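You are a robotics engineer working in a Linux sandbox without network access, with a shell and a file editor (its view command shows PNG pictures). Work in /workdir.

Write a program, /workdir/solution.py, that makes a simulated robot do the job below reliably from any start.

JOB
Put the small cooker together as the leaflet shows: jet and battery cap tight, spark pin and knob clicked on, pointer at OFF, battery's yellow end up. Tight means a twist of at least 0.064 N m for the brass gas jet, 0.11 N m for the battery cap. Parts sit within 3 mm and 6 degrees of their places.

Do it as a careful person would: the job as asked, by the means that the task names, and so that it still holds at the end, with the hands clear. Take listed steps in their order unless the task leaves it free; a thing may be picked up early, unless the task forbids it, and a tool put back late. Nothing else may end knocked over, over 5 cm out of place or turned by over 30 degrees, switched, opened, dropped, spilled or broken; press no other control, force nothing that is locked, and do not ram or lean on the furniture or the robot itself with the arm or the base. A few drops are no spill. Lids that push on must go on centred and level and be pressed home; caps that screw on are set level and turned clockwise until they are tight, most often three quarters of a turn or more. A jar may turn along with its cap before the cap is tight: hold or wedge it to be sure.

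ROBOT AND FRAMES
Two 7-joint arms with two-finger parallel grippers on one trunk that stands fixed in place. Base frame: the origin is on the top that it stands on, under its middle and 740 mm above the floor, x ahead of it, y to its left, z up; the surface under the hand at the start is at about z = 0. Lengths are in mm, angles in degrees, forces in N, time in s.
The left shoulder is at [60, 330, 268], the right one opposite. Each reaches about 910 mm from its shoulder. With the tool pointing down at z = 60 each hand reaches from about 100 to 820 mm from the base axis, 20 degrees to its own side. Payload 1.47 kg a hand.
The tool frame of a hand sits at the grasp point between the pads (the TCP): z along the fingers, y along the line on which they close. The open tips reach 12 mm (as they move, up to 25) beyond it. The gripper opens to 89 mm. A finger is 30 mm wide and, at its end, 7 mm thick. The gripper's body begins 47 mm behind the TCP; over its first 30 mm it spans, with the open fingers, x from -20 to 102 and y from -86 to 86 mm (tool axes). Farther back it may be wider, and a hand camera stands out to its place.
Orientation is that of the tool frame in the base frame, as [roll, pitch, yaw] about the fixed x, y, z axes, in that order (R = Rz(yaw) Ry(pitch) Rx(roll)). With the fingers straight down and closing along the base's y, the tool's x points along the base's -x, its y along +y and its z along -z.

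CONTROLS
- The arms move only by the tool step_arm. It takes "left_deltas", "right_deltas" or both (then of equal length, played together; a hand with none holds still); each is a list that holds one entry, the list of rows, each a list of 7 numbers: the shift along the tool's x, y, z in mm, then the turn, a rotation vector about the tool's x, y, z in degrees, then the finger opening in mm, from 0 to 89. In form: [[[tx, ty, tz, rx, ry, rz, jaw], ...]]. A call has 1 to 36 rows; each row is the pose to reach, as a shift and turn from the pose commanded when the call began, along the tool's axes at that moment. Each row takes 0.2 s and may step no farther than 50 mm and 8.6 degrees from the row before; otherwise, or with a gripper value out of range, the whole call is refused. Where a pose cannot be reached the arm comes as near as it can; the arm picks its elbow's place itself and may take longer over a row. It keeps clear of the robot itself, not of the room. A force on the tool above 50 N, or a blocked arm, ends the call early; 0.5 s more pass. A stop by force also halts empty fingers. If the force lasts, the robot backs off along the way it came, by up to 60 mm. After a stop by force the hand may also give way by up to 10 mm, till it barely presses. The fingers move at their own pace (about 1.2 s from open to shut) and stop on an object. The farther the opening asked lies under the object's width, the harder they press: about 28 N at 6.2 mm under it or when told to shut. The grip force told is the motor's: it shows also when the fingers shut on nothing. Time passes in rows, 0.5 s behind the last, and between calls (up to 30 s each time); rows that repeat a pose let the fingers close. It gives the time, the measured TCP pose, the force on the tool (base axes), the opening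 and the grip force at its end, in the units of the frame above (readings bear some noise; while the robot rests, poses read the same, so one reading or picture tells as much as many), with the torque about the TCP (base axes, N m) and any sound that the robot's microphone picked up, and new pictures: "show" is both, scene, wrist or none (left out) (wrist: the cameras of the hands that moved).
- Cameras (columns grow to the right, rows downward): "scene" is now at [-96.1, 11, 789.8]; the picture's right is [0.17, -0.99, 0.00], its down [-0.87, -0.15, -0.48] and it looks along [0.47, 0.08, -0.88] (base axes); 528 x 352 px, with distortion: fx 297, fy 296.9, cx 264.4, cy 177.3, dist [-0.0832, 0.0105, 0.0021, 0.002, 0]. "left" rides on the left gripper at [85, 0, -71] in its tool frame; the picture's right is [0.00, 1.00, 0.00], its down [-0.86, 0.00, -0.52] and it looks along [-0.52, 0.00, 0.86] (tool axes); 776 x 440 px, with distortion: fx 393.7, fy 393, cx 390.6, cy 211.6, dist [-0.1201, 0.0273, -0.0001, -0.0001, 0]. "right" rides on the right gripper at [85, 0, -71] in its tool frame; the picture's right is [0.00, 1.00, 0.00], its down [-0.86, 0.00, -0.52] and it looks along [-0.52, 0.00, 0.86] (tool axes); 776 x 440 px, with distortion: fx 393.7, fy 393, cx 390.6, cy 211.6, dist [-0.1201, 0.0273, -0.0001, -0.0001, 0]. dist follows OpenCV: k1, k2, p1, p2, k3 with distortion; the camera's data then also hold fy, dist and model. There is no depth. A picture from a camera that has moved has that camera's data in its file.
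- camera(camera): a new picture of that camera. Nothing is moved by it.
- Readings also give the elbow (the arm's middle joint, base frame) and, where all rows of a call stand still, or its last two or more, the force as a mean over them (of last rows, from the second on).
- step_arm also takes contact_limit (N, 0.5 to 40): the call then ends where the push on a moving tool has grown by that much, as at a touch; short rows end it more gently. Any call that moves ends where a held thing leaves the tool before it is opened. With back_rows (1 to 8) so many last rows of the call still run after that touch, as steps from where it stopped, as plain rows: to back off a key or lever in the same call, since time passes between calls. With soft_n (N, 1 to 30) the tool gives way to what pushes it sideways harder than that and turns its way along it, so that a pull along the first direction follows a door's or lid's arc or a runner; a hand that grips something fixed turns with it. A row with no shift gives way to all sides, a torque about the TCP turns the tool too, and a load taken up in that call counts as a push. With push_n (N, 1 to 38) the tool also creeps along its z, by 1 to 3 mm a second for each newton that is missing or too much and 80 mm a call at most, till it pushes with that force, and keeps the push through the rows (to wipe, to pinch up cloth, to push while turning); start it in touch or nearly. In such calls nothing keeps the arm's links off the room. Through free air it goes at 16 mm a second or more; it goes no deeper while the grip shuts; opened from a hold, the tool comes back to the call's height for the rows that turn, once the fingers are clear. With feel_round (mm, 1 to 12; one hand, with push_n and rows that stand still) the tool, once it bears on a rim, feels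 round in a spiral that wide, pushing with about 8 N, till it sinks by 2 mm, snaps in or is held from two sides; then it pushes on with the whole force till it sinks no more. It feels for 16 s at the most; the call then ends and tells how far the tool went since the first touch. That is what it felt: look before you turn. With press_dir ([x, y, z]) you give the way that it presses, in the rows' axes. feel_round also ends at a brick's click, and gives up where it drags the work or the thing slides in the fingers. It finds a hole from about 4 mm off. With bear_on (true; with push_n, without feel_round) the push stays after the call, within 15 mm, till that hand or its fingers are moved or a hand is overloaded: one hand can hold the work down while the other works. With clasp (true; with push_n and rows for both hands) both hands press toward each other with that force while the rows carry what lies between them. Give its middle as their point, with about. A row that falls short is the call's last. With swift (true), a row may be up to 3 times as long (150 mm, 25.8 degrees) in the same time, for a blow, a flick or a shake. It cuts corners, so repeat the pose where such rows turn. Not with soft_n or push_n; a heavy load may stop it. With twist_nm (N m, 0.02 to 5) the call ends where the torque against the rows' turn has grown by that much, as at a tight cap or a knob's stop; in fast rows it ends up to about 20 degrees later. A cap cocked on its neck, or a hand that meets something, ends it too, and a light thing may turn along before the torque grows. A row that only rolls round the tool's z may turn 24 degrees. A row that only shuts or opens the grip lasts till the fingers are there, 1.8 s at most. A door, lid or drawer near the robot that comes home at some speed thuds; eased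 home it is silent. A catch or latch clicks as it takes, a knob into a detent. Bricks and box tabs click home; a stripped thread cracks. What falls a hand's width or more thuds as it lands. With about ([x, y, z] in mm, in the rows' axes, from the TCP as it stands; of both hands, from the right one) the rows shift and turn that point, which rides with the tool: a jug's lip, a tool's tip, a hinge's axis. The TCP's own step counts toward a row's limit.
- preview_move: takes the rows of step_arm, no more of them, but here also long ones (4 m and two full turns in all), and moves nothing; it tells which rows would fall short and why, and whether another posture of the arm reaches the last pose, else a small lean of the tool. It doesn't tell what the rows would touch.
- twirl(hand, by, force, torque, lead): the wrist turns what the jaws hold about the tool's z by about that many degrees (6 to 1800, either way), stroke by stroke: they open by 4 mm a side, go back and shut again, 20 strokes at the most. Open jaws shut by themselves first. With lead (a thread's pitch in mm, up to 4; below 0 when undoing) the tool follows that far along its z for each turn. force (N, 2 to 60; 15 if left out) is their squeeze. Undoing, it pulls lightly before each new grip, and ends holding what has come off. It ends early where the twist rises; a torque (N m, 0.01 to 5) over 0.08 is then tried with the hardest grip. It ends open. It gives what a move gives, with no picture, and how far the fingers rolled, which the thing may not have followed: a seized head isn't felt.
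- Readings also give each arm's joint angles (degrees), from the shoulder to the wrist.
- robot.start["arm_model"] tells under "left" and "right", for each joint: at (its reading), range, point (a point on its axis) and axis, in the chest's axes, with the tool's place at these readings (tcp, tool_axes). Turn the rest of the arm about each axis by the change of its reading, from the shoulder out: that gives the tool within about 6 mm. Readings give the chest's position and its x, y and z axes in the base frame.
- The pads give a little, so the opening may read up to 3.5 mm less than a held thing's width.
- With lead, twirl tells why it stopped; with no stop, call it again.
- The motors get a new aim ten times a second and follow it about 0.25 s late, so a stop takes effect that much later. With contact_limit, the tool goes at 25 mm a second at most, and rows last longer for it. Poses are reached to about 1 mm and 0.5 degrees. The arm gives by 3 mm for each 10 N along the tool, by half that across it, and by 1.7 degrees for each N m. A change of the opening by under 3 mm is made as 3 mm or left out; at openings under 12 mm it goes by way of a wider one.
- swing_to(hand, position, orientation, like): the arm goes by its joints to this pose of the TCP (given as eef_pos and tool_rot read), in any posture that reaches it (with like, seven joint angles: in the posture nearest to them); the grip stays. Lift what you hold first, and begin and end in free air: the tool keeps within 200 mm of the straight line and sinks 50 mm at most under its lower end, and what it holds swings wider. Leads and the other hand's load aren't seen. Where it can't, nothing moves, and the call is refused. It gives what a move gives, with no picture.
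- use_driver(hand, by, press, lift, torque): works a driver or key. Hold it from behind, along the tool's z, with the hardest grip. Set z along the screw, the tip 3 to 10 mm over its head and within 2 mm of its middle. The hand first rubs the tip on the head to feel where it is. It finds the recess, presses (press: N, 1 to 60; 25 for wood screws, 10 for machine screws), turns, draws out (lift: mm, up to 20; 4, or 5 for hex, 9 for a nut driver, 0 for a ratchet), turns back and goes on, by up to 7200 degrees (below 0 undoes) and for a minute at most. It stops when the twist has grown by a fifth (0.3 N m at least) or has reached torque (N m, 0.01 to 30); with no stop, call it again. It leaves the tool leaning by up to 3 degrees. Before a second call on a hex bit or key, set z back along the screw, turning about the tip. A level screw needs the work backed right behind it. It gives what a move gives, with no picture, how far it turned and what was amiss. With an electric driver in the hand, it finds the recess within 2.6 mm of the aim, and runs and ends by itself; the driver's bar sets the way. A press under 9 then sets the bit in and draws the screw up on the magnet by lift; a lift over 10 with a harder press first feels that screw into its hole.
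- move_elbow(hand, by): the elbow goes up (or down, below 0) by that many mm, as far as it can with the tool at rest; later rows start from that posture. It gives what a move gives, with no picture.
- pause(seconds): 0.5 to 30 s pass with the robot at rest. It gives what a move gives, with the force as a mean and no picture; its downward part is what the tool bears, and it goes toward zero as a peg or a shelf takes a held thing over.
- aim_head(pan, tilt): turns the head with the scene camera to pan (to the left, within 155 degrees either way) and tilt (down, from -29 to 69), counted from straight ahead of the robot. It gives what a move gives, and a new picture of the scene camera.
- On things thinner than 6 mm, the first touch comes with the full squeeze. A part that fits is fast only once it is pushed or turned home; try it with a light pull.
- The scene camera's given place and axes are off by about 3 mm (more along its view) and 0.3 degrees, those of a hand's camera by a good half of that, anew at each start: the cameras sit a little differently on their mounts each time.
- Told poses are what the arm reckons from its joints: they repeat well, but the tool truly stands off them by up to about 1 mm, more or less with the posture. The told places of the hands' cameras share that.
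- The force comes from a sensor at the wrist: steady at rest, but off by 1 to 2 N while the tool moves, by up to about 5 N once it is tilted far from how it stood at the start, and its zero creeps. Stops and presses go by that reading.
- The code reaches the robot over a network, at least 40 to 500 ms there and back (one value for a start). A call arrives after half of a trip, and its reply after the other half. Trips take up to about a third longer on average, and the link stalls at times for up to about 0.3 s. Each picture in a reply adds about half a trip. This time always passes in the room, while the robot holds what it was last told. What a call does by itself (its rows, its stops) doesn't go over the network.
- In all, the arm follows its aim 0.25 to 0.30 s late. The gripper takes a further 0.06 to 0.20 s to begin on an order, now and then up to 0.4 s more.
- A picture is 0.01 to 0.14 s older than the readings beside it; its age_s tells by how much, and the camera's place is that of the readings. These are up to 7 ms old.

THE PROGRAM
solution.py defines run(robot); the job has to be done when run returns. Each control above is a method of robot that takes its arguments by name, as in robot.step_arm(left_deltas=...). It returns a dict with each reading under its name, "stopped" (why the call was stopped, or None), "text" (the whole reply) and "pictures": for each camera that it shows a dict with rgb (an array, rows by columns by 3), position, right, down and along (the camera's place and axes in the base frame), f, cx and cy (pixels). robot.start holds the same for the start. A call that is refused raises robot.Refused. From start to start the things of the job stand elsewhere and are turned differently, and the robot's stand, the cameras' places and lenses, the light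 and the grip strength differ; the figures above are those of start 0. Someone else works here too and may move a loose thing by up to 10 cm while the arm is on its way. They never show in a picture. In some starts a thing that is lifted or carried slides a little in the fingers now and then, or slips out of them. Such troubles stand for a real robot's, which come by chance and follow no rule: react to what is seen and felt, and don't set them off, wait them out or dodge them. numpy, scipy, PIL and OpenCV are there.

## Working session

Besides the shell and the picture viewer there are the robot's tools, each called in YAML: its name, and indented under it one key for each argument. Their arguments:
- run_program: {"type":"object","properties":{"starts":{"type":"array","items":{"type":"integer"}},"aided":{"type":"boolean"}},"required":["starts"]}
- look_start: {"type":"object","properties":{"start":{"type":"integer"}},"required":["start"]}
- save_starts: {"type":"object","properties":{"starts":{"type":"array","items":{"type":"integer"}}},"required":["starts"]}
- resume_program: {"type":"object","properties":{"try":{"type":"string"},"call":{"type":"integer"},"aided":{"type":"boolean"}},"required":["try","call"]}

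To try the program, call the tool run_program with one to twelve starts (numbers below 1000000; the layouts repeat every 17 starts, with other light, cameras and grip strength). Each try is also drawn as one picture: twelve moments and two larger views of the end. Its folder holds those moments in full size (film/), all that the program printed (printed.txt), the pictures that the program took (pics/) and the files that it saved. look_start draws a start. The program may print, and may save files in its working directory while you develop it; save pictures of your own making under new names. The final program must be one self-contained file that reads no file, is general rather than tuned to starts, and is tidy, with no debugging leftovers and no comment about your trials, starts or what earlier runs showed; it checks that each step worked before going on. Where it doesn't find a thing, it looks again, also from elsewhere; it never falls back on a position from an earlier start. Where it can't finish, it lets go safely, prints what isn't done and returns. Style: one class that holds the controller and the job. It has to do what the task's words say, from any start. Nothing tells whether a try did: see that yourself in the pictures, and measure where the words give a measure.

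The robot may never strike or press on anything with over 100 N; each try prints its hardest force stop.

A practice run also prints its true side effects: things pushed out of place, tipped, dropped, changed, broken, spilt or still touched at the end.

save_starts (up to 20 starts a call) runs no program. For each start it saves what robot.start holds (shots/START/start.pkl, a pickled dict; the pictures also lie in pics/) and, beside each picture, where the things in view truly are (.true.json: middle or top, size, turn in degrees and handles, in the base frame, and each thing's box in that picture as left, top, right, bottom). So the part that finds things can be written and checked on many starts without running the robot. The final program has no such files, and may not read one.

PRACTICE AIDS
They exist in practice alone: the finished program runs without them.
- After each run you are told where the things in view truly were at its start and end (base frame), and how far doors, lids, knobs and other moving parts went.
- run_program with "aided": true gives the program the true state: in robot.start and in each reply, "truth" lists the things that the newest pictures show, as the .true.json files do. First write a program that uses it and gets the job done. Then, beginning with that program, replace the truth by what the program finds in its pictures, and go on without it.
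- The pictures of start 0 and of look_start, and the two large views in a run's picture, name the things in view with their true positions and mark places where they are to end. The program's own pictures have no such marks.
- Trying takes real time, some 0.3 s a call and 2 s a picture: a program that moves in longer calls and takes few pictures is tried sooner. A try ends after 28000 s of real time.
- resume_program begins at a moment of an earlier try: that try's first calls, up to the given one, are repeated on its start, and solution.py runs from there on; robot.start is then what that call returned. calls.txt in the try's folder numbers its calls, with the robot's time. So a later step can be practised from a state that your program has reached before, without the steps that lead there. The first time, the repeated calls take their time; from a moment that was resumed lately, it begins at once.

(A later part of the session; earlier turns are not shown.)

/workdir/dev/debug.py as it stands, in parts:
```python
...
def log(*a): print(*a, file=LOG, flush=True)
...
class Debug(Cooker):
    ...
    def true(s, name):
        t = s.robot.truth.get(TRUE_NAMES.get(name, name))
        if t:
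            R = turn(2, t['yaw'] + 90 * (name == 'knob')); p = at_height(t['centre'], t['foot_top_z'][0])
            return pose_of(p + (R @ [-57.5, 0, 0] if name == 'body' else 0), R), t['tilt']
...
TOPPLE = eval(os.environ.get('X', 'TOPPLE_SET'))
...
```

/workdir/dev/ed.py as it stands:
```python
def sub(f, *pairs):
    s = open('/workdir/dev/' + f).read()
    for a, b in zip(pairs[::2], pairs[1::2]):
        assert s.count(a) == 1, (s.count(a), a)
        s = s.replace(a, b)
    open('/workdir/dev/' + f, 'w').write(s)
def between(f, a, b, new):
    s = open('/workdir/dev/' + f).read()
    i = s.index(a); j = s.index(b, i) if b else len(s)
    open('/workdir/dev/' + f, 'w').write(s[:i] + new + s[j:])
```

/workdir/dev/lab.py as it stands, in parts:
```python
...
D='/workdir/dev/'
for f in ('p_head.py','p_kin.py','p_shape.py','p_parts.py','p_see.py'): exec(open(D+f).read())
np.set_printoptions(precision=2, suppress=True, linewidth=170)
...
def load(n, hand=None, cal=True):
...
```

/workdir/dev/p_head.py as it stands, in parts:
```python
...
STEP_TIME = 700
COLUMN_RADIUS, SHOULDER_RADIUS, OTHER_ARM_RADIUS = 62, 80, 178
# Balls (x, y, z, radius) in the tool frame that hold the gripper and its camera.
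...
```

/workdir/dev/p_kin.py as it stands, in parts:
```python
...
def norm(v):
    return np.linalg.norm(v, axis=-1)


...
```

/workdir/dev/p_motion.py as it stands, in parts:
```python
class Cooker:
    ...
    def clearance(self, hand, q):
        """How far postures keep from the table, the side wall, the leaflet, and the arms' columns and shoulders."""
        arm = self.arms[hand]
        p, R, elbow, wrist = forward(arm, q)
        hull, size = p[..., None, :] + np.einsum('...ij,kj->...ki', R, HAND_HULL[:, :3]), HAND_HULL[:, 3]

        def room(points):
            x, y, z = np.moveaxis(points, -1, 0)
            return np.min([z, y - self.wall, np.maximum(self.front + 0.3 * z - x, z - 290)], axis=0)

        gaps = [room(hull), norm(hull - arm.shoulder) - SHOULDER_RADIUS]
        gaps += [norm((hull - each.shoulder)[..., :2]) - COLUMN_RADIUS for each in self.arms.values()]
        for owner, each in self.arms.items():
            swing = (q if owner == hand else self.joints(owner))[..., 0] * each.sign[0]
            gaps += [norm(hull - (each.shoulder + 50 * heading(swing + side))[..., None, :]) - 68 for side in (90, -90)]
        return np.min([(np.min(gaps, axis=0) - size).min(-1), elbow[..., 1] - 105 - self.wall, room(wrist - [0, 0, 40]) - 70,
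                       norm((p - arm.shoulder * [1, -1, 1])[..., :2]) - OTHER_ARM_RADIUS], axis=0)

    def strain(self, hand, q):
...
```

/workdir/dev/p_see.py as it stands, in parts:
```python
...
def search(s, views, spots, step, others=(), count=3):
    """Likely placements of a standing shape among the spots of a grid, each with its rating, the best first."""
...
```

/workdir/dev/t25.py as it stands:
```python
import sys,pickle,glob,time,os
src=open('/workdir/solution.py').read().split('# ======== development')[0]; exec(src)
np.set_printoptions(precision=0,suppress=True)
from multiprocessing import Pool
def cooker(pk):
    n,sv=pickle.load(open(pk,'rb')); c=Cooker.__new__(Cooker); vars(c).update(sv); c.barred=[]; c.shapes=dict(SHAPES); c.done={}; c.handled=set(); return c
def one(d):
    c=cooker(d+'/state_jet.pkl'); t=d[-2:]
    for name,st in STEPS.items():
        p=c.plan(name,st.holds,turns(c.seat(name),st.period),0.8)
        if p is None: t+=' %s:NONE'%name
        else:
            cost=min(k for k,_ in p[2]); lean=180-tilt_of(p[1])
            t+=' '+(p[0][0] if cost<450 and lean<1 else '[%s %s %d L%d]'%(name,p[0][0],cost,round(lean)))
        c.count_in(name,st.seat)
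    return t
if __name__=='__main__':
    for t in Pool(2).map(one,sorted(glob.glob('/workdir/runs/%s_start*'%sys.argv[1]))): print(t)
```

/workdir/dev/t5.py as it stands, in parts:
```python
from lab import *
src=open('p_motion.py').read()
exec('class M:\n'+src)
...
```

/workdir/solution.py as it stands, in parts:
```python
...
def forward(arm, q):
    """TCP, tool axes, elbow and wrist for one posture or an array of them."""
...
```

```bash
cd /workdir/runs; for s in 120 143 148 152; do echo == $s; grep -h "  table" 041_start$s/log.txt; python3 - <<EOF
import re
L=open('041_start$s/log.txt').read().split('\n')
wall=float([l for l in L if l.startswith('  table')][0].split()[1])
ctx=''
for i,l in enumerate(L):
    if l.startswith(('STEP','  TOPPLE','  plan','  grip','  look_at')): ctx=l[:90]; k=i
    m=re.search(r'ELBOW (-\d+)',l)
    if m and float(m[1])-wall<116: print(float(m[1])-wall,'|',re.sub(' +',' ',ctx),'| +%d'%(i-k),re.sub(' +',' ',l)[:70])
EOF
done
```

```text
== 120
  table -526 796.9241437399336 472.8059254036274
== 143
  table -578 746.3449703078156 525.0759585966443
114.0 |  TOPPLE battery cap | +3  #475 t896 r step_ [ 227.7 -319.1 78.9] yaw179 tilt12 F [-0.5 -0.3 -0.
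114.0 |  TOPPLE battery cap | +4  #476 t897 r step_ [ 227.6 -319.1 78.9] yaw179 tilt12 F [-0.4 -0.3 -0.
106.0 |  TOPPLE battery cap | +5  #477 t898 r step_ [ 227.2 -319.5 108.7] yaw179 tilt12 F [-0.4 0.6 -0.
104.0 |  TOPPLE battery cap | +6  #478 t899 r step_ [ 229.1 -314.5 111.3] yaw-180 tilt12 F [-0.6 -0.1 -
104.0 |  TOPPLE battery cap | +7  #479 t901 r step_ [ 229.2 -314.5 111.3] yaw-180 tilt12 F [-0.6 -0.1 -
113.0 |  TOPPLE battery cap | +9  #481 t904 r step_ [ 245.3 -314.1 190.2] yaw-180 tilt12 F [-0.4 -0.1 -
113.0 |  TOPPLE battery cap | +10  #482 t906 r step_ [ 245.4 -314.2 190.1] yaw180 tilt12 F [-0.5 -0.2 -0
== 148
  table -578 748.5611523970547 474.5715377530331
96.0 |  TOPPLE jet | +3  #94 t173 r step_ [ 253. -328.3 74.5] yaw-180 tilt4 F [ 0.1 -0.1 -0.2]
96.0 |  TOPPLE jet | +4  #95 t176 r step_ [ 252.6 -328.2 74. ] yaw-180 tilt4 F [-0.1 0. 0. ] T
96.0 |  TOPPLE jet | +5  #96 t177 r step_ [ 249.4 -333.1 72.5] yaw180 tilt3 F [-0.5 -0.3 -0.1]
96.0 |  TOPPLE jet | +6  #97 t178 r step_ [ 247.2 -333.4 71.2] yaw179 tilt3 F [-0.3 0.4 0.1] T
95.0 |  TOPPLE jet | +7  #98 t178 r step_ [ 245.3 -337.1 69.9] yaw179 tilt3 F [-0.2 -0.1 0. ] 
95.0 |  TOPPLE jet | +8  #99 t181 r step_ [ 239.5 -346. 66.8] yaw178 tilt4 F [-0.2 -0.4 0.4] T
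95.0 |  TOPPLE jet | +9  #100 t182 r step_ [ 238. -348.4 66.7] yaw178 tilt5 F [ 0. -0.2 0.3] T
95.0 |  TOPPLE jet | +10  #101 t183 r step_ [ 234.5 -352.4 64.5] yaw177 tilt6 F [-0.1 0.3 0.2] 
97.0 |  TOPPLE battery cap | +3  #457 t857 r step_ [ 164.4 -330.5 65. ] yaw178 tilt17 F [ 0.5 -0.3 0.2
97.0 |  TOPPLE battery cap | +4  #458 t858 r step_ [ 163. -332.5 64.7] yaw178 tilt18 F [ 0.4 -0.5 0.3]
97.0 |  TOPPLE battery cap | +5  #459 t859 r step_ [ 162.1 -333.1 64.7] yaw178 tilt18 F [ 0.4 -0.4 0.5
98.0 |  TOPPLE battery cap | +6  #460 t862 r step_ [ 159. -340.3 63. ] yaw176 tilt19 F [1.3 0.4 1. ] T
98.0 |  TOPPLE battery cap | +7  #461 t863 r step_ [ 160.2 -340.3 63.5] yaw175 tilt19 F [2.7 1.4 1. ] 
97.0 |  TOPPLE battery cap | +8  #462 t866 r step_ [ 160.2 -343.6 63.8] yaw174 tilt19 F [2. 0.8 1.1] T
97.0 |  TOPPLE battery cap | +9  #463 t867 r step_ [ 160.1 -344.2 63.6] yaw174 tilt19 F [2.6 1.2 1. ] 
98.0 |  TOPPLE battery cap | +10  #464 t868 r step_ [ 159.7 -344.4 63.3] yaw174 tilt19 F [ 0.3 -0.1 0.4
== 152
  table -675.9823147228667 648 522.0866048917087
112.9823147228667 |  TOPPLE battery cap | +6  #700 t1446 r step_ [ 243.8 -422.2 103.8] yaw150 tilt12 F [ 0.4 -1.7 0
112.9823147228667 |  TOPPLE battery cap | +7  #701 t1448 r step_ [ 243.8 -422.3 103.8] yaw150 tilt12 F [ 0.5 -1.7 0
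111.9823147228667 |  TOPPLE battery cap | +8  #702 t1449 r step_ [ 246.8 -424. 123.5] yaw150 tilt12 F [ 0.4 -1.4 0.
101.9823147228667 |  TOPPLE battery cap | +9  #703 t1451 r step_ [ 259.1 -430.2 190. ] yaw150 tilt12 F [ 0.3 -1.7 0
101.9823147228667 |  TOPPLE battery cap | +10  #704 t1453 r step_ [ 259.1 -430.2 189.8] yaw150 tilt12 F [ 0.5 -1.5 0
```

```bash
cd /workdir/dev; ./lg 041 133 "burner cup" 30 | cut -c1-170; echo; ./lg 041 152 "spark pin" 30 | cut -c1-170
```

```text
STEP burner cup call 191 real 556
 plan burner cup m 0.8 to [363.8 108.9 50. ] left [-0. 0. 50.2] lean 0 cost 123 0.4s
 see burner cup 0.91 True [85.6 641.7 -0. ] err [0.6 0.7 -0. ] tt 0 [195]
 see burner cup 0.88 True [85.6 641.4 -0.1] err [0.6 0.4 -0.1] tt 0 [195, 197]
 see burner cup 0.82 True [85.6 641.4 -0.1] err [0.6 0.4 -0.1] tt 0 [195, 197, 199]
 grip burner cup True
 TOPPLE burner cup
 see burner cup 0.07 False [85.2 641. -0. ] yaw-134.9 LYING [180.0, 657.0, 21.0] yaw 132.0 tilt 180 [211]
 look_at [181. 662.6 0.1] {'burner cup': [0.35, np.float64(0.41), np.float64(0.28), np.float64(0.21)]}
 see burner cup 0.23 False [176.1 661.9 -0.6] LYING [180.0, 657.0, 21.0] yaw 132.0 tilt 180 [214, 217]
 see burner cup 0.22 False [187.5 668.3 -0.5] LYING [180.0, 657.0, 21.0] yaw 132.0 tilt 180 [214, 217]
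 see burner cup 0.21 False [186. 661. -1.] LYING [180.0, 657.0, 21.0] yaw 132.0 tilt 180 [214, 217]
 see burner cup 0.17 False [181.2 658.4 -0.2] yaw53.1 LYING [180.0, 657.0, 21.0] yaw 132.0 tilt 180 [214, 217]
 see burner cup 0.15 False [176.5 653. 0.5] yaw-139.8 LYING [180.0, 657.0, 21.0] yaw 132.0 tilt 180 [214, 217]
 see burner cup 0.13 False [180.3 638.1 0.3] yaw94.8 LYING [180.0, 657.0, 21.0] yaw 132.0 tilt 180 [214, 217]
 see burner cup 0.12 False [183.2 660.2 -0.2] yaw21.9 LYING [180.0, 657.0, 21.0] yaw 132.0 tilt 180 [214, 217]
 see burner cup 0.12 False [190.2 641.2 0. ] yaw90.0 LYING [180.0, 657.0, 21.0] yaw 132.0 tilt 180 [214, 217]
 see burner cup 0.11 False [172.7 664.7 -0.1] yaw120.5 LYING [180.0, 657.0, 21.0] yaw 132.0 tilt 180 [214, 217]
 look_at [84.9 641. 0. ] {'burner cup': [0.35]}
 look_at [170.3 660.8 -0.9] {'burner cup': [np.float64(0.21), np.float64(0.2)]}
 see burner cup 0.25 False [190.6 649.1 -0.9] LYING [180.0, 657.0, 21.0] yaw 132.0 tilt 180 [226, 229]
 see burner cup 0.24 False [191.9 664.5 0.4] LYING [180.0, 657.0, 21.0] yaw 132.0 tilt 180 [226, 229]
 see burner cup 0.17 False [182.1 660.9 0.7] LYING [180.0, 657.0, 21.0] yaw 132.0 tilt 180 [226, 229]
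 see burner cup 0.14 False [180. 651.2 0. ] yaw-178.4 LYING [180.0, 657.0, 21.0] yaw 132.0 tilt 180 [226, 229]
 see burner cup 0.13 False [178.9 663.6 -0.3] yaw-177.5 LYING [180.0, 657.0, 21.0] yaw 132.0 tilt 180 [226, 229]
 see burner cup 0.11 False [165.7 655.8 0.1] yaw16.1 LYING [180.0, 657.0, 21.0] yaw 132.0 tilt 180 [226, 229]
 look_at [181. 644. -0.4] {'burner cup': [np.float64(0.34), np.float64(0.32), np.float64(0.31), np.float64(0.35), np.float64(0.28), np.float64(0.24), 
 see burner cup 0.23 False [191.4 649.2 -0.2] LYING [180.0, 657.0, 21.0] yaw 132.0 tilt 180 [258, 261]
 see burner cup 0.22 False [192.8 662.6 0.5] LYING [180.0, 657.0, 21.0] yaw 132.0 tilt 180 [258, 261]
 see burner cup 0.20 False [185. 661.2 -0.7] LYING [180.0, 657.0, 21.0] yaw 132.0 tilt 180 [258, 261]

STEP spark pin call 189 real 546
 plan spark pin m 0.8 to [338. -40.5 50.2] right [-11.5 0. 35.9] lean 0 cost 328 0.1s
 see spark pin 0.57 True [379.8 -423. 4. ] err [0.8 0. 0. ] tt 0 [192]
 see spark pin 0.59 True [379.8 -423.2 4. ] err [0.8 -0.2 0. ] tt 0 [192, 194]
 see spark pin 0.63 True [379.7 -423.2 3.9] err [0.7 -0.2 -0.1] tt 0 [192, 194, 196]
 grip spark pin True
 TOPPLE spark pin
 see spark pin 0.12 False [379.6 -423. 4. ] yaw-164.9 LYING [389.0, -451.0, 10.0] yaw 102.0 tilt 90 [208]
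 look_at [389.5 -451.4 4.1] {'spark pin': [0.35, np.float64(0.46), np.float64(0.42), np.float64(0.39), np.float64(0.25)]}
 look_at [431.4 -350.7 4.1] {'spark pin': [np.float64(0.42), np.float64(0.39), np.float64(0.32), np.float64(0.26), np.float64(0.25), np.float64(0.2)]}
 look_at [389.7 -451.7 4.4] {'spark pin': [np.float64(0.2), np.float64(0.46), np.float64(0.34), np.float64(0.28)]}
 see spark pin 0.40 True [388. -448.4 4. ] yaw-171.0 LYING [389.0, -451.0, 10.0] yaw 102.0 tilt 90 [223, 226]
 plan spark pin lies m 0.8 to [415.5 -72.8 91.1] None 0.0s
 plan spark pin lies m 0.8 to [280. -300. 4.] None 0.0s
 look_at [388. -448.4 4. ] {'spark pin': [0.35]}
 see spark pin 0.37 False [388.7 -448.5 4.6] yaw-169.9 LYING [389.0, -451.0, 10.0] yaw 102.0 tilt 90 [229, 232]
 see spark pin 0.25 False [397.8 -446.8 4.5] yaw9.3 LYING [389.0, -451.0, 10.0] yaw 102.0 tilt 90 [229, 232]
 look_at [388.7 -451. 3.9] {'spark pin': [np.float64(0.46), np.float64(0.36)]}
 see spark pin 0.35 False [388.9 -448.9 3.7] yaw-168.8 LYING [389.0, -451.0, 10.0] yaw 102.0 tilt 90 [261, 264]
 look_at [437.2 -369.9 4.4] {'spark pin': [np.float64(0.26), np.float64(0.25)]}
 see spark pin 0.11 False [454.8 -358. 4. ] LYING [389.0, -451.0, 10.0] yaw 102.0 tilt 90 [267, 270]
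 look_at [389.2 -452.1 3.5] {'spark pin': [np.float64(0.46), np.float64(0.26), np.float64(0.23)]}
 see spark pin 0.37 False [388.3 -448.8 4.1] yaw-168.7 LYING [389.0, -451.0, 10.0] yaw 102.0 tilt 90 [273, 276]
 see spark pin 0.29 False [396.4 -446.8 4. ] yaw6.9 LYING [389.0, -451.0, 10.0] yaw 102.0 tilt 90 [273, 276]
 see spark pin 0.09 False [381.9 -448.2 4. ] yaw-167.5 LYING [389.0, -451.0, 10.0] yaw 102.0 tilt 90 [273, 276]
 look_at [387.8 -448.2 4.2] {'spark pin': [np.float64(0.36), np.float64(0.36), np.float64(0.28), np.float64(0.23)]}
 see spark pin 0.46 True [388.2 -448.2 4.2] yaw-169.0 LYING [389.0, -451.0, 10.0] yaw 102.0 tilt 90 [291, 294]
 plan spark pin lies m 0.3 to [415.5 -72.8 91.1] None 0.0s
 plan spark pin lies m 0.3 to [280. -300. 4.] None 0.0s
 look_at [392.9 -472.8 4.2] {'spark pin': [0.35]}
```

```bash
cd /workdir/dev; ./lg 041 120 "battery" 70 | cut -c1-150; cat pv
```

```text
STEP battery call 298 real 797
 plan battery m 0.8 to [344. 54.7 40.1] right [-0. 0. 63.] lean 0 cost 155 1.7s
 see battery 0.80 True [384.8 -272.2 4. ] err [-0.2 -0.2 -0. ] tt 0 [302]
 see battery 0.79 True [385. -272.3 3.9] err [-0. -0.3 -0.1] tt 0 [302, 304]
 see battery 0.80 True [385. -272.4 3.9] err [0. -0.4 -0.1] tt 0 [302, 304, 306]
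 grip battery True
 TOPPLE battery
 see battery 0.10 False [385.5 -272. 4. ] yaw-45.1 LYING [399.0, -215.0, 11.0] yaw 106.0 tilt 90 [318]
 look_at [399.2 -215.2 3.9] {'battery': [0.35, np.float64(0.57), np.float64(0.28)]}
 see battery 0.58 True [399.4 -215.1 3.5] yaw15.8 LYING [399.0, -215.0, 11.0] yaw 106.0 tilt 90 [321, 324]
 plan battery lies m 0.8 to [352.3 265.3 94.4] None 0.0s
 plan battery lies m 0.8 to [260. -260. 4.] None 0.0s
 look_at [399.4 -215.1 3.5] {'battery': [0.35]}
 see battery 0.54 True [399.2 -215.2 3.4] yaw15.7 LYING [399.0, -215.0, 11.0] yaw 106.0 tilt 90 [327, 330]
 plan battery lies m 0.3 to [352.3 265.3 94.4] None 0.0s
 plan battery lies m 0.3 to [260. -260. 4.] None 0.0s
 look_at [406. -239.3 3.4] {'battery': [0.35]}
 see battery 0.60 True [402.6 -227.5 3.8] yaw16.0 LYING [402.0, -228.0, 11.0] yaw -74.0 tilt 90 [339, 343]
 plan battery lies m 0.3 to [352.3 265.3 94.4] None 0.1s
 plan battery lies m 0.3 to [260. -260. 4.] right [3. 0. 27.] lean 0 cost 427 0.2s
 see battery 0.86 True [402.7 -227.8 4. ] yaw16.2 LYING [402.0, -228.0, 11.0] yaw -74.0 tilt 90 [346]
 see battery 0.86 True [402.7 -227.6 3.9] yaw16.0 LYING [402.0, -228.0, 11.0] yaw -74.0 tilt 90 [346, 348]
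 see battery 0.81 True [402.9 -227.6 3.7] yaw15.9 LYING [402.0, -228.0, 11.0] yaw -74.0 tilt 90 [346, 348, 350]
 grip battery True
 plan battery lies m 0.3 to [352.3 265.3 94.4] right [-23. 0. 27.] lean 0 cost 337 0.9s
 see battery 0.83 True [259.8 -259.8 4. ] yaw29.6 LYING [260.0, -260.0, 11.0] yaw -60.0 tilt 90 [363]
 see battery 0.81 True [259.3 -260.2 2.8] yaw29.3 LYING [260.0, -260.0, 11.0] yaw -60.0 tilt 90 [363, 365]
 see battery 0.77 True [259.1 -260.3 2.8] yaw29.4 LYING [260.0, -260.0, 11.0] yaw -60.0 tilt 90 [363, 365, 367]
 grip battery True
 refused 373 swing_to
 TRAVEL False right [84. 21. -69. 134. 82. 113. -147.] [23. -52. -3. 169. 17. 64. -34.]
 plan battery lies m 0.3 to [352.3 265.3 94.4] right [-23. 0. 27.] lean 0 cost 408 0.2s
 see battery 0.77 True [227.6 -214. 3.7] yaw62.3 LYING [228.0, -215.0, 11.0] yaw -27.0 tilt 90 [381]
 grip battery False
 plan battery lies m 0.3 to [352.3 265.3 94.4] None 0.0s
 plan battery lies m 0.3 to [260. -260. 4.] right [0. 0. 24.6] lean 0 cost 847 0.6s
 see battery 0.77 True [227.7 -214.6 4. ] yaw61.5 LYING [228.0, -215.0, 11.0] yaw -27.0 tilt 90 [388]
 see battery 0.83 True [227.7 -214.4 4. ] yaw62.4 LYING [228.0, -215.0, 11.0] yaw -27.0 tilt 90 [388, 390]
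 see battery 0.80 True [227.8 -214.4 3.9] yaw62.7 LYING [228.0, -215.0, 11.0] yaw -27.0 tilt 90 [388, 390, 392]
 grip battery True
 plan battery lies m 0.3 to [352.3 265.3 94.4] right [-23. 0. 27.] lean 0 cost 381 1.4s
 see battery 0.79 True [259.1 -259.5 4. ] yaw60.3 LYING [259.0, -260.0, 11.0] yaw -30.0 tilt 90 [406]
 see battery 0.81 True [258.8 -259.7 3.9] yaw60.3 LYING [259.0, -260.0, 11.0] yaw -30.0 tilt 90 [406, 408]
 see battery 0.81 True [258.7 -260. 3.7] yaw60.1 LYING [259.0, -260.0, 11.0] yaw -30.0 tilt 90 [406, 408, 410]
 grip battery True
 refused 415 swing_to
 TRAVEL False right [83. 20. -69. 134. 82. 113. -147.] [23. -51. 0. 168. 13. 65. -52.]
 plan battery lies m 0.3 to [352.3 265.3 94.4] None 0.0s
 plan battery lies m 0.3 to [260. -260. 4.] right [0. 0. 24.6] lean 0 cost 776 1.4s
 see battery 0.80 True [228.8 -224.2 4. ] yaw70.2 LYING [228.0, -224.0, 11.0] yaw -20.0 tilt 90 [424]
 see battery 0.79 True [228.5 -223.8 4. ] yaw70.5 LYING [228.0, -224.0, 11.0] yaw -20.0 tilt 90 [424, 426]
 see battery 0.82 True [228.5 -223.7 3.9] yaw70.6 LYING [228.0, -224.0, 11.0] yaw -20.0 tilt 90 [424, 426, 428]
 grip battery True
 plan battery lies m 0.3 to [352.3 265.3 94.4] right [-23. 0. 27.] lean 0 cost 378 0.6s
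 see battery 0.79 True [262.5 -260.4 3.7] yaw59.8 LYING [262.0, -261.0, 11.0] yaw -30.0 tilt 90 [442]
 see battery 0.79 True [262.2 -260.7 3.9] yaw59.7 LYING [262.0, -261.0, 11.0] yaw -30.0 tilt 90 [442, 444]
 see battery 0.78 True [262.2 -261.1 3.8] yaw59.7 LYING [262.0, -261.0, 11.0] yaw -30.0 tilt 90 [442, 444, 446]
 grip battery True
 refused 451 swing_to
 TRAVEL False right [84. 21. -69. 134. 82. 113. -147.] [24. -50. -1. 168. 12. 64. -51.]
 plan battery lies m 0.3 to [352.3 265.3 94.4] left [-3. 0. 27.] lean 0 cost 391 0.5s
 see battery 0.72 True [237.3 -227.3 3.4] yaw69.6 LYING [237.0, -228.0, 11.0] yaw -21.0 tilt 90 [461]
 see battery 0.78 True [237.1 -227.2 3.9] yaw69.1 LYING [237.0, -228.0, 11.0] yaw -21.0 tilt 90 [461, 464]
 see battery 0.76 True [236.9 -227.4 3.7] yaw69.1 LYING [237.0, -228.0, 11.0] yaw -21.0 tilt 90 [461, 464, 466]
 grip battery True
 refused 471 swing_to
 plan battery m 0.3 to [344. 54.7 40.1] left [-0. 0. 63.] lean 0 cost 160 0.8s
 refused 480 swing_to
 see battery 0.88 True [202.4 97.2 70. ] err [-0.6 0.2 -0. ] tt 0 [484]
 see battery 0.86 True [202.4 97.3 69.9] err [-0.6 0.3 -0.1] tt 0 [484, 486]
#!/usr/bin/env python3
# pv RUN cols scale n...
import sys; sys.path.insert(0,'/workdir/dev')
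from lab import *
run=os.path.basename(glob.glob(R0+sys.argv[1]+'*')[0]); ims=[]
for n in sys.argv[4:]:
    v=got(run,int(n)); im=cv2.resize(v.raw[:,:,::-1],None,fx=float(sys.argv[3]),fy=float(sys.argv[3]),interpolation=cv2.INTER_AREA); cv2.putText(im,v.name,(4,14),0,0.5,(0,0,255),1); ims.append(im)
sheet(ims,int(sys.argv[2]))
```

```bash
cd /workdir/runs/041_start120; ls | head -20; head -c 600 calls.txt; python3 - <<'EOF'
import re,sys,pickle
sys.path.insert(0,'/workdir/dev')
src=open('/workdir/solution.py').read().split('# ======== development')[0]; exec(src)
n,sv=pickle.load(open('state_jet.pkl','rb')); arm=sv['arms']['right']
ctx=''
for i,l in enumerate(open('log.txt')):
    if l.startswith(('STEP','  TOPPLE','  plan','  grip','  look_at')): ctx=l[:60].strip(); k=i
    m=re.search(r'#\d+ t\d+ r .*\[\s*((?:-?\d+\s+){6}-?\d+)\]',l)
    if m:
        q=np.array(m[1].split(),float); e=forward(arm,q)[2]
        if e[1]+526<125: print(round(e[1]+526),ctx,'+%d'%(i-k),l.split()[0],l.split()[3],q)
EOF
```

```text
calls.txt
film
film.png
log.txt
meta.pkl
pics
printed.txt
solution.py
state_battery.pkl
state_batterycap.pkl
state_burnercup.pkl
state_collar.pkl
state_crown.pkl
state_dripring.pkl
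state_flamering.pkl
state_jet.pkl
state_knob.pkl
state_potstand.pkl
state_sparkpin.pkl
1 2.5 s swing_to
2 8.7 s swing_to
3 9.8 s step_arm
4 9.9 s camera
5 11.7 s swing_to
6 12.7 s step_arm
7 12.8 s camera
8 16.8 s swing_to
9 20.6 s swing_to
10 21.6 s step_arm
11 21.7 s camera
12 24.2 s swing_to
13 26.1 s step_arm
14 26.2 s camera
15 27.9 s swing_to
16 34.4 s swing_to
17 35.5 s step_arm
18 35.6 s camera
19 38.0 s swing_to
20 39.1 s step_arm
21 39.2 s camera
22 44.0 s swing_to
23 47.7 s swing_to
24 48.8 s step_arm
25 48.9 s camera
26 50.6 s swing_to
27 51.7 s step_arm
28 51.9 s camera
29 56.9 s swing_to
30 58.8 s swing_to
31 59.8 s step_arm
32 60.0 s camera
33 62.7 s swing_to
34 6123 TOPPLE jet +3 #103 step_ [ 30. -32. -21. 173. -12.  51.  20.]
123 TOPPLE jet +4 #104 step_ [ 30. -32. -21. 173. -12.  51.  20.]
116 grip battery True +6 #374 swing [ 23. -52.  -3. 169.  17.  64. -34.]
120 grip battery True +5 #416 swing [ 23. -51.   0. 168.  13.  65. -52.]
118 grip battery True +5 #452 swing [ 24. -50.  -1. 168.  12.  64. -51.]
119 TOPPLE battery cap +3 #515 step_ [ 29. -37. -14. 175.  -7.  64.  10.]
119 TOPPLE battery cap +4 #516 step_ [ 29. -37. -14. 175.  -7.  64.  10.]
108 TOPPLE battery cap +5 #517 step_ [ 29. -43. -12. 172.  -6.  73.  11.]
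```

```bash
cd /workdir/dev; for a in "120 burner cup" "120 drip ring" "127 jet" "127 pot stand" "140 flame ring" "139 crown" "129 knob"; do set -- $a; s=$1; shift; echo "=== $a"; ./lg 040 $s "$*" 60 | grep -v "see .*True\|  *held\|refused\|STEP" | cut -c1-150; done
```

```text
=== 120 burner cup
 plan burner cup m 0.8 to [276.4 188.8 49.9] left [-0. 0. 50.2] lean 0 cost 112 0.4s
 see burner cup 0.42 False [160.6 584. -0. ] err [-50.4 -31. -0. ] tt 0 [167, 169]
 grip burner cup False
 plan burner cup m 0.8 to [276.4 188.8 49.9] left [-0. 0. 50.2] lean 0 cost 107 0.3s
 see burner cup 0.13 False [217.8 622.2 0.2] err [-12.2 -4.8 0.2] tt 0 [175]
 grip burner cup False
 plan burner cup m 0.8 to [276.4 188.8 49.9] left [-0. 0. 50.2] lean 0 cost 102 0.4s
 grip burner cup True
 enter burner cup True foot 50.4 calls 1
 home burner cup True 0.82 [-0.1 -0.3 -0. 0. 0. -0. ] err [-0.3 0.1 -0. ] tt 0
=== 120 drip ring
 plan drip ring m 0.8 to [276. 189. 70.] left [-0. 67.5 29.6] lean 0 cost 78 0.5s
 grip drip ring True
 see drip ring 0.06 False [333.2 -158.9 4. ] yaw-179.9 err [-5.8 -56.9 -0. ] tt 5 [214]
 plan drip ring m 0.8 to [276. 189. 70.] left [-0. -67.5 29.6] lean 0 cost 87 0.5s
 grip drip ring False
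 plan drip ring m 2.3 to [276. 189. 70.] left [-0. -67.5 29.6] lean 0 cost 80 0.4s
 grip drip ring True
 SLID drip ring [-0. 1.4 5.9] 2
 enter drip ring True foot 70.2 calls 1
 home drip ring True 0.65 [0.1 -0.5 0. 0. 0. -0. ] err [0.6 0.8 0. ] tt 0
=== 127 jet
 plan jet m 0.8 to [211.7 73.8 57. ] right [7.6 -0. 28.4] lean 12 cost 429 1.5s
 see jet 0.24 False [238.7 -396.3 4. ] yaw31.0 err [30.7 -32.3 -0. ] yaw4.0 tt 0 [87, 89]
 grip jet False
 plan jet m 0.8 to [211.7 73.8 57. ] right [-5. 0. 28.] lean 0 cost 500 0.9s
 see jet 0.05 False [208.3 -364.1 4. ] yaw30.1 err [24.3 -26.1 0. ] yaw5.1 tt 0 [97]
 grip jet False
 plan jet m 0.8 to [211.7 73.8 57. ] right [8.3 0. 29.5] lean 22 cost 883 0.6s
 grip jet True
 enter jet True foot 59.7 calls 1
 home jet True 0.66 [0.4 0.2 0. 0. -0. 19.6] err [1. 0.6 0.1] yaw4.2 tt 0
=== 127 pot stand
 plan pot stand m 0.8 to [211.6 74.2 70. ] left [-45. 0. 64.6] lean 0 cost 387 0.1s
 grip pot stand True
 see pot stand 0.23 False [353.1 357.2 3.1] yaw86.1 err [-7.9 -3.8 -0.9] yaw-2.9 tt 0 [430]
 plan pot stand m 0.8 to [211.6 74.2 70. ] left [-45. 0. 64.6] lean 0 cost 382 0.1s
 grip pot stand True
 enter pot stand True foot 69.8 calls 1
 home pot stand True 0.74 [0.4 -0.4 -0. 0. 0. -0. ] err [0.3 -0. -0.1] yaw-0.2 tt 0
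=== 140 flame ring
 plan flame ring m 0.8 to [322.5 122.8 84. ] left [-7. 0. 31.3] lean 0 cost 288 0.7s
 grip flame ring False
 plan flame ring m 2.3 to [322.5 122.8 84. ] left [-7. 0. 31.3] lean 0 cost 286 0.7s
 see flame ring 0.08 False [255.5 411.6 4. ] err [-23.5 -39.4 -0. ] tt 0 [195]
 grip flame ring False
 plan flame ring m 2.3 to [322.5 122.8 84. ] left [-0. 0. 31.3] lean 0 cost 133 0.4s
 grip flame ring True
 SLID flame ring [0.8 0.3 6.2] 0
 enter flame ring True foot 84.3 calls 1
 home flame ring True 0.78 [-0.2 0.1 0. -0. 0. 0. ] err [-0.3 -0.9 -0.1] tt 0
=== 139 crown
 plan crown m 0.8 to [289.5 -66.4 96. ] right [-0. 0. 33.1] lean 0 cost 212 1.1s
 see crown 0.32 False [253.8 108.3 4. ] err [-19.2 -58.7 0. ] tt 0 [223, 225]
 grip crown False
 plan crown m 0.8 to [289.5 -66.4 96. ] left [-0. 0. 33.1] lean 0 cost 190 0.9s
 grip crown True
 enter crown True foot 96.4 calls 1
 home crown True 0.74 [0. 0.5 0. -0. 0. 0. ] err [-0.1 -0.2 -0.1] tt 0
=== 129 knob
 plan knob m 0.8 to [403.2 -144.6 79.4] right [7. -0. 39.4] lean 0 cost 399 0.0s
 see knob 0.34 False [224.4 -450.2 4. ] yaw138.1 err [-64.6 -2.2 -0. ] yaw10.1 tt 0 [274, 276]
 grip knob False
 plan knob m 0.8 to [403.2 -144.6 79.4] right [0. -0. 39.4] lean 0 cost 73 0.0s
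 grip knob True
 enter knob True foot 81.0 calls 2
 home knob True 0.71 [-0.2 -0.7 -0. 0. -0. 0.6] err [1.4 -0.3 -0.5] yaw0.6 tt 0
```

```bash
cd /workdir/dev; cat > /tmp/e.py <<'EOF'
import sys; sys.path.insert(0,'/workdir/dev')
from ed import *
sub('p_motion.py', """        return np.min([(np.min(gaps, axis=0) - size).min(-1), elbow[..., 1] - 105 - self.wall, room(wrist - [0, 0, 40]) - 70,
                       norm((p - arm.shoulder * [1, -1, 1])[..., :2]) - OTHER_ARM_RADIUS], axis=0)
""", """        return np.min([(np.min(gaps, axis=0) - size).min(-1), room(wrist - [0, 0, 40]) - 70,
                       1.6 * (elbow[..., 1] - ELBOW_RADIUS - self.wall),
                       norm((p - arm.shoulder * [1, -1, 1])[..., :2]) - OTHER_ARM_RADIUS], axis=0)
""")
sub('p_head.py', "COLUMN_RADIUS, SHOULDER_RADIUS, OTHER_ARM_RADIUS = 62, 80, 178", "COLUMN_RADIUS, SHOULDER_RADIUS, ELBOW_RADIUS, OTHER_ARM_RADIUS = 62, 80, 117, 178")
EOF
python3 t25.py 040 > /tmp/before.txt; python3 /tmp/e.py; ./mk; python3 t25.py 040 > /tmp/after.txt; diff /tmp/before.txt /tmp/after.txt; echo; cat /tmp/after.txt; python3 t25.py 038
```

```text
20 [jet r 532 L12] [spark pin r 483 L0] l l [flame ring l 541 L0] [crown l 628 L0] l r r [battery cap r 523 L22] l
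27 [jet r 428 L12] r [burner cup l 635 L22] r [flame ring l 1105 L12] [crown l 551 L0] [collar r 488 L22] [knob r 471 L0] r [battery cap r 516 L22] l
29 r r [burner cup l 485 L12] r [flame ring l 793 L22] r [collar r 368 L12] r r r l
30 r r [burner cup l 509 L0] r [flame ring l 525 L0] l [collar r 315 L12] r r r l
33 r r l r [flame ring l 466 L0] l l l r l l
36 r r l r [flame ring l 471 L0] [crown l 517 L0] collar:NONE r r [battery cap r 505 L22] l
39 r r [burner cup l 617 L22] r [flame ring l 559 L0] l [collar r 369 L12] r r r l
40 r r [burner cup l 635 L22] r l [crown l 528 L0] r r r [battery cap r 306 L12] l
42 r r [burner cup l 532 L0] l l l [collar l 364 L12] l r r l
43 r r [burner cup l 405 L12] r [flame ring l 452 L12] [crown l 528 L12] r r r [battery cap r 341 L12] l
48 r r [burner cup l 623 L22] r [flame ring l 517 L0] [crown l 737 L0] l [knob r 502 L0] r [battery cap r 513 L22] l
52 r r [burner cup l 410 L12] r [flame ring l 482 L0] r [collar l 708 L0] [knob r 877 L0] r [battery cap r 288 L12] l
02 [jet r 467 L0] r l r [flame ring l 474 L0] [crown l 518 L0] collar:NONE r r [battery cap r 502 L22] l
04 r r [burner cup l 476 L0] r [flame ring l 452 L0] [crown l 520 L0] l r r [battery cap r 320 L12] l
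05 r r [burner cup l 619 L22] r [flame ring l 624 L0] l [collar r 370 L12] r r r l
06 r r [burner cup l 634 L22] r l [crown l 527 L0] r r r [battery cap r 306 L12] l
07 r [spark pin r 488 L0] l r l [crown l 530 L12] r r r [battery cap r 405 L12] l
08 r r [burner cup l 534 L0] l l l [collar l 364 L12] l r r l
09 r r [burner cup l 405 L12] r [flame ring l 451 L12] [crown l 527 L12] r r r [battery cap r 343 L12] l
11 l [spark pin r 553 L0] l l [flame ring l 470 L0] l l l r l l
14 [jet r 422 L12] r [burner cup l 620 L22] r [flame ring l 511 L0] [crown l 727 L0] l [knob r 503 L0] r [battery cap r 513 L22] l
15 r r [burner cup l 663 L22] r [flame ring l 723 L0] r [collar r 418 L12] r r r l
17 r r [burner cup l 642 L22] r l [crown l 522 L12] r [knob r 456 L0] r r l
18 r r [burner cup l 406 L12] r [flame ring l 484 L0] r collar:NONE [knob r 880 L0] r [battery cap r 290 L12] l
```

```bash
cd /workdir; ls; ls runs | wc -l; ls runs | head -20; ls shots | head -20; ls shots/0 shots/0/pics; ls runs/00[1-3]*/ | head -60; df -h . | tail -1
```

```text
__pycache__
dev
pics
runs
shots
solution.py
start0
103
002_start6
003_start0
004_start0
005_start0
006_start3
007_start0
008_start0
009_start0
010_start0
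011_start0
012_start0
013_start0
014_start0
015_start0
016_start0
017_start0
018_start0
019_start0
020_start0
021_start0
0
1
10
11
12
13
14
15
16
2
3
4
5
6
7
8
9
shots/0:
pics
start.pkl

shots/0/pics:
000_left.json
000_left.png
000_left.true.json
000_right.json
000_right.png
000_right.true.json
000_scene.json
000_scene.png
000_scene.true.json
runs/002_start6/:
pics

runs/003_start0/:
calls.txt
film
film.png
leaf_0_-58.pkl
leaf_0_-58.png
leaf_0_200.pkl
leaf_0_200.png
leaf_0_71.pkl
leaf_0_71.png
leaf_1_-58.pkl
leaf_1_-58.png
leaf_1_200.pkl
leaf_1_200.png
leaf_1_71.pkl
leaf_1_71.png
leaf_2_-58.pkl
leaf_2_-58.png
leaf_2_200.pkl
leaf_2_200.png
leaf_2_71.pkl
leaf_2_71.png
leaf_all.pkl
leaf_all.png
pics
printed.txt
solution.py
/dev/vda        252G  8.2G   73G  11% /
```

```bash
cd /workdir; python3 - <<'EOF'
import json,cv2,numpy as np
ims=[]
for s in range(17):
    t=json.load(open(f'shots/{s}/pics/000_scene.true.json'))
    L=t if isinstance(t,list) else t.get('things',t)
    lf=[x for x in L if x['name']=='leaflet']
    if s==0: print(lf)
    im=cv2.imread(f'shots/{s}/pics/000_scene.png')
    if not lf: ims.append(np.zeros((150,400,3),np.uint8)); continue
    b=[v for k,v in lf[0].items() if 'box' in k][0]
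    l,tp,r,bt=[int(max(0,v)) for v in b]
    ims.append(cv2.resize(im[tp:bt+1,l:r+1],(400,150),interpolation=cv2.INTER_CUBIC))
ims.append(ims[0]*0)
cv2.imwrite('/tmp/a.png',np.vstack([np.hstack(ims[i:i+3]) for i in range(0,18,3)]))
EOF
```

```text
[{'name': 'leaflet', 'centre': [622.0, 71.0, 133.0], 'size': [420.0, 193.0, 265.0], 'yaw': -87.0, 'tilt': 0, 'foot_top_z': [0.0, 265.0], 'box': [217, 26, 363, 132]}]
```

View /tmp/a.png

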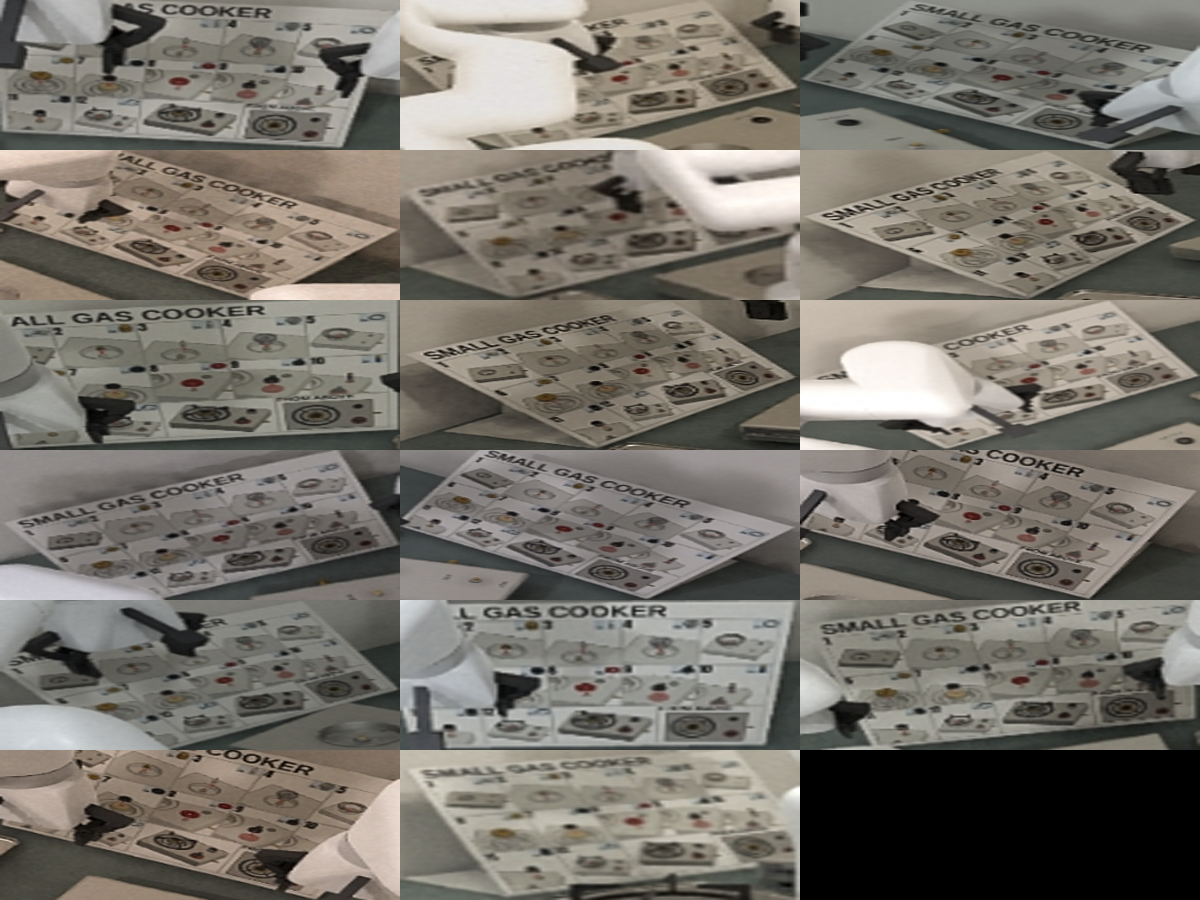

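View /workdir/runs/003_start0/leaf_all.png

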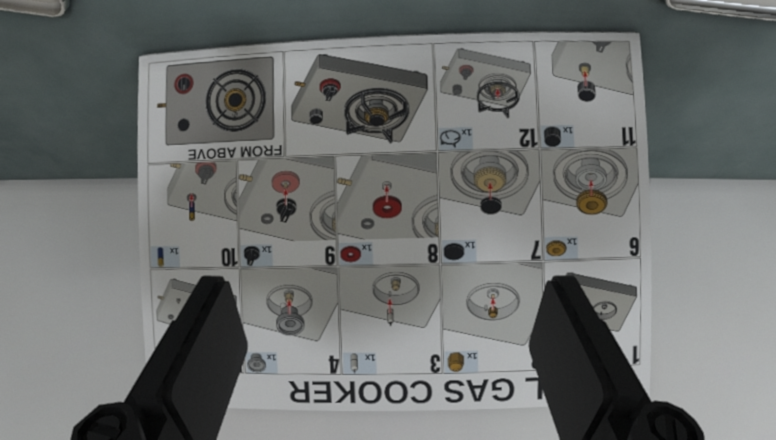

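```bash
cd /workdir; python3 - <<'EOF'
s=open('dev/p_head.py').read(); print(repr(s[:300]))
EOF
cd dev; ./mk final; cd ..; wc solution.py; head -c 900 solution.py; echo ...; awk 'length>130{print FILENAME": "FNR": "length}' solution.py | wc -l; awk 'length>120' solution.py | wc -l; awk 'length>130{print FNR": "$0}' solution.py; python3 -m pycodestyle --max-line-length=140 solution.py 2>&1 | head -20; grep -n "#" solution.py
```

```text
"from itertools import permutations\nfrom types import SimpleNamespace\n\nimport cv2\nimport numpy as np\nfrom numpy.linalg import inv\nfrom scipy.spatial.transform import Rotation\n\nHANDS = ('left', 'right')\nOPEN = 89.0\nUNFIT = 5000\n# Seconds after which no new try at a step is begun.\nSTEP_TIME = 700\nCOLUM"
 1468 10100 77382 solution.py
from itertools import permutations
from types import SimpleNamespace

import cv2
import numpy as np
from numpy.linalg import inv
from scipy.spatial.transform import Rotation

HANDS = ('left', 'right')
OPEN = 89.0
UNFIT = 5000
# Seconds after which no new try at a step is begun.
STEP_TIME = 700
COLUMN_RADIUS, SHOULDER_RADIUS, ELBOW_RADIUS, OTHER_ARM_RADIUS = 62, 80, 117, 178
# Balls (x, y, z, radius) in the tool frame that hold the gripper and its camera.
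HAND_HULL = np.array([[0, 0, -70, 54], [0, 50, -60, 40], [0, -50, -60, 40], [85, 0, -71, 24]], float)
JOINT_ROOM = np.array([45, 20, 30, 12, 12, 15, 20])
JOINT_WEIGHT = np.array([4, 4, 4, 15, 6, 6, 4])

GREY, BRASS, RED, BLACK, BLUE, MIRROR = range(6)
CANVAS = (900, 510)

# Heights of a tray's floor, of the cooker's deck, and of a part's foot while it is carried.
TRAY_FLOOR, DECK, CARRY = 4, 70, 140
# Where a camera looks straight down f...
10
39
257: TRAY = shape(loft(rings([(15, 0), (15, 13.7), (14, 13.7), (14, TRAY_FLOOR)], corners=16, spread=(109.7, 134.7)), MIRROR, 4), period=180)
301: LEAST_RATING = dict.fromkeys(SHAPES, 0.42) | {'body': 0.3, 'spark pin': 0.38, 'battery': 0.35, 'tray': 0.55, 'other tray': 0.55, 'crown': 0.54, 'battery cap': 0.51}
479:     return points, along[:, ::-1] * [1, -1] / (norm(along)[:, None] + 1e-9), norm(along) * 10 * s.lengths[index] * stride, s.trust[index]
676:     placings = [pose_of([0, 0, 0], tool[:3, :3]) @ pivot @ pose_of([0, 0, 0], turn(1, lean)) @ inv(pivot) @ held for lean in range(-18, 19, 3)]
680:     guesses = [kept] + [fit(s, T, [view], [0.4, 0.2, 0.8, 0.5, 1.5, 0.5], frame=tool[:3, :3], reaches=(5, 3, 2, 1.5))[0] for T in slid]
821:             unfit |= (norm((p - tool[:3, 3])[..., :2]) < 25) & (np.sum(R * tool[:3, :3], axis=(-2, -1)) > 2.97) & (flipped == flip)
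1048:                     self.hints[name] = [hint for hint in self.hints[name] if name in self.places or norm((hint[1] - spot)[:2]) > 30]
1082:                 body, shift = fit(s, body, views, [5, 5, 0.2, 0.2, 0.2, 2], reaches=(12, 8, 6, 4, 2.5, 1.5, 1.5), mount=(2.5, 0.25))
1152:                     takes = [(cost + extra + np.min(costs + change(q, ends)) + change(self.joints(hand), q) / 3, q) for cost, q in takes]
1397:             refine(s, seat @ spun(yaw), [view], others, 2, 0.7) for yaw in (s.yaws if name == 'jet' else [0]))), key=lambda f: f[0])
python3.13: No module named pycodestyle
12:# Seconds after which no new try at a step is begun.
15:# Balls (x, y, z, radius) in the tool frame that hold the gripper and its camera.
23:# Heights of a tray's floor, of the cooker's deck, and of a part's foot while it is carried.
25:# Where a camera looks straight down from: first all over the table, then closer for what is still missing.
31:# ---------------------------------------------------------------- geometry
78:# ---------------------------------------------------------------- arm kinematics
140:# ---------------------------------------------------------------- shapes
243:# ---------------------------------------------------------------- the cooker
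245:# The body's frame has its origin under the middle of the well; OFF lies towards its y from the valve.
261:# All things, standing on their feet, in the order in which they are looked for.
295:# What keeps two of the parts upright on their tray.
299:# What parts may stand on: its name, its middle and half sizes, and its height.
336:# Seen at a slant over a socket, a held part seems a little farther from the camera than it is.
369:# Where in the body's frame a fallen part is stood up again, with the hand level beside the deck.
389:# ---------------------------------------------------------------- pictures
719:        # Until the table has been seen, a wall is taken to stand close on the right and the leaflet close ahead.
721:        # The parts that are in count to the body's shape; done holds their poses in its frame.
725:    # ------------------------------------------------------------ readings and plain moves
789:    # ------------------------------------------------------------ postures and travel
947:    # ------------------------------------------------------------ finding things
1111:    # ------------------------------------------------------------ planning a step
1181:    # ------------------------------------------------------------ taking a part
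1243:    # ------------------------------------------------------------ putting a part in
```

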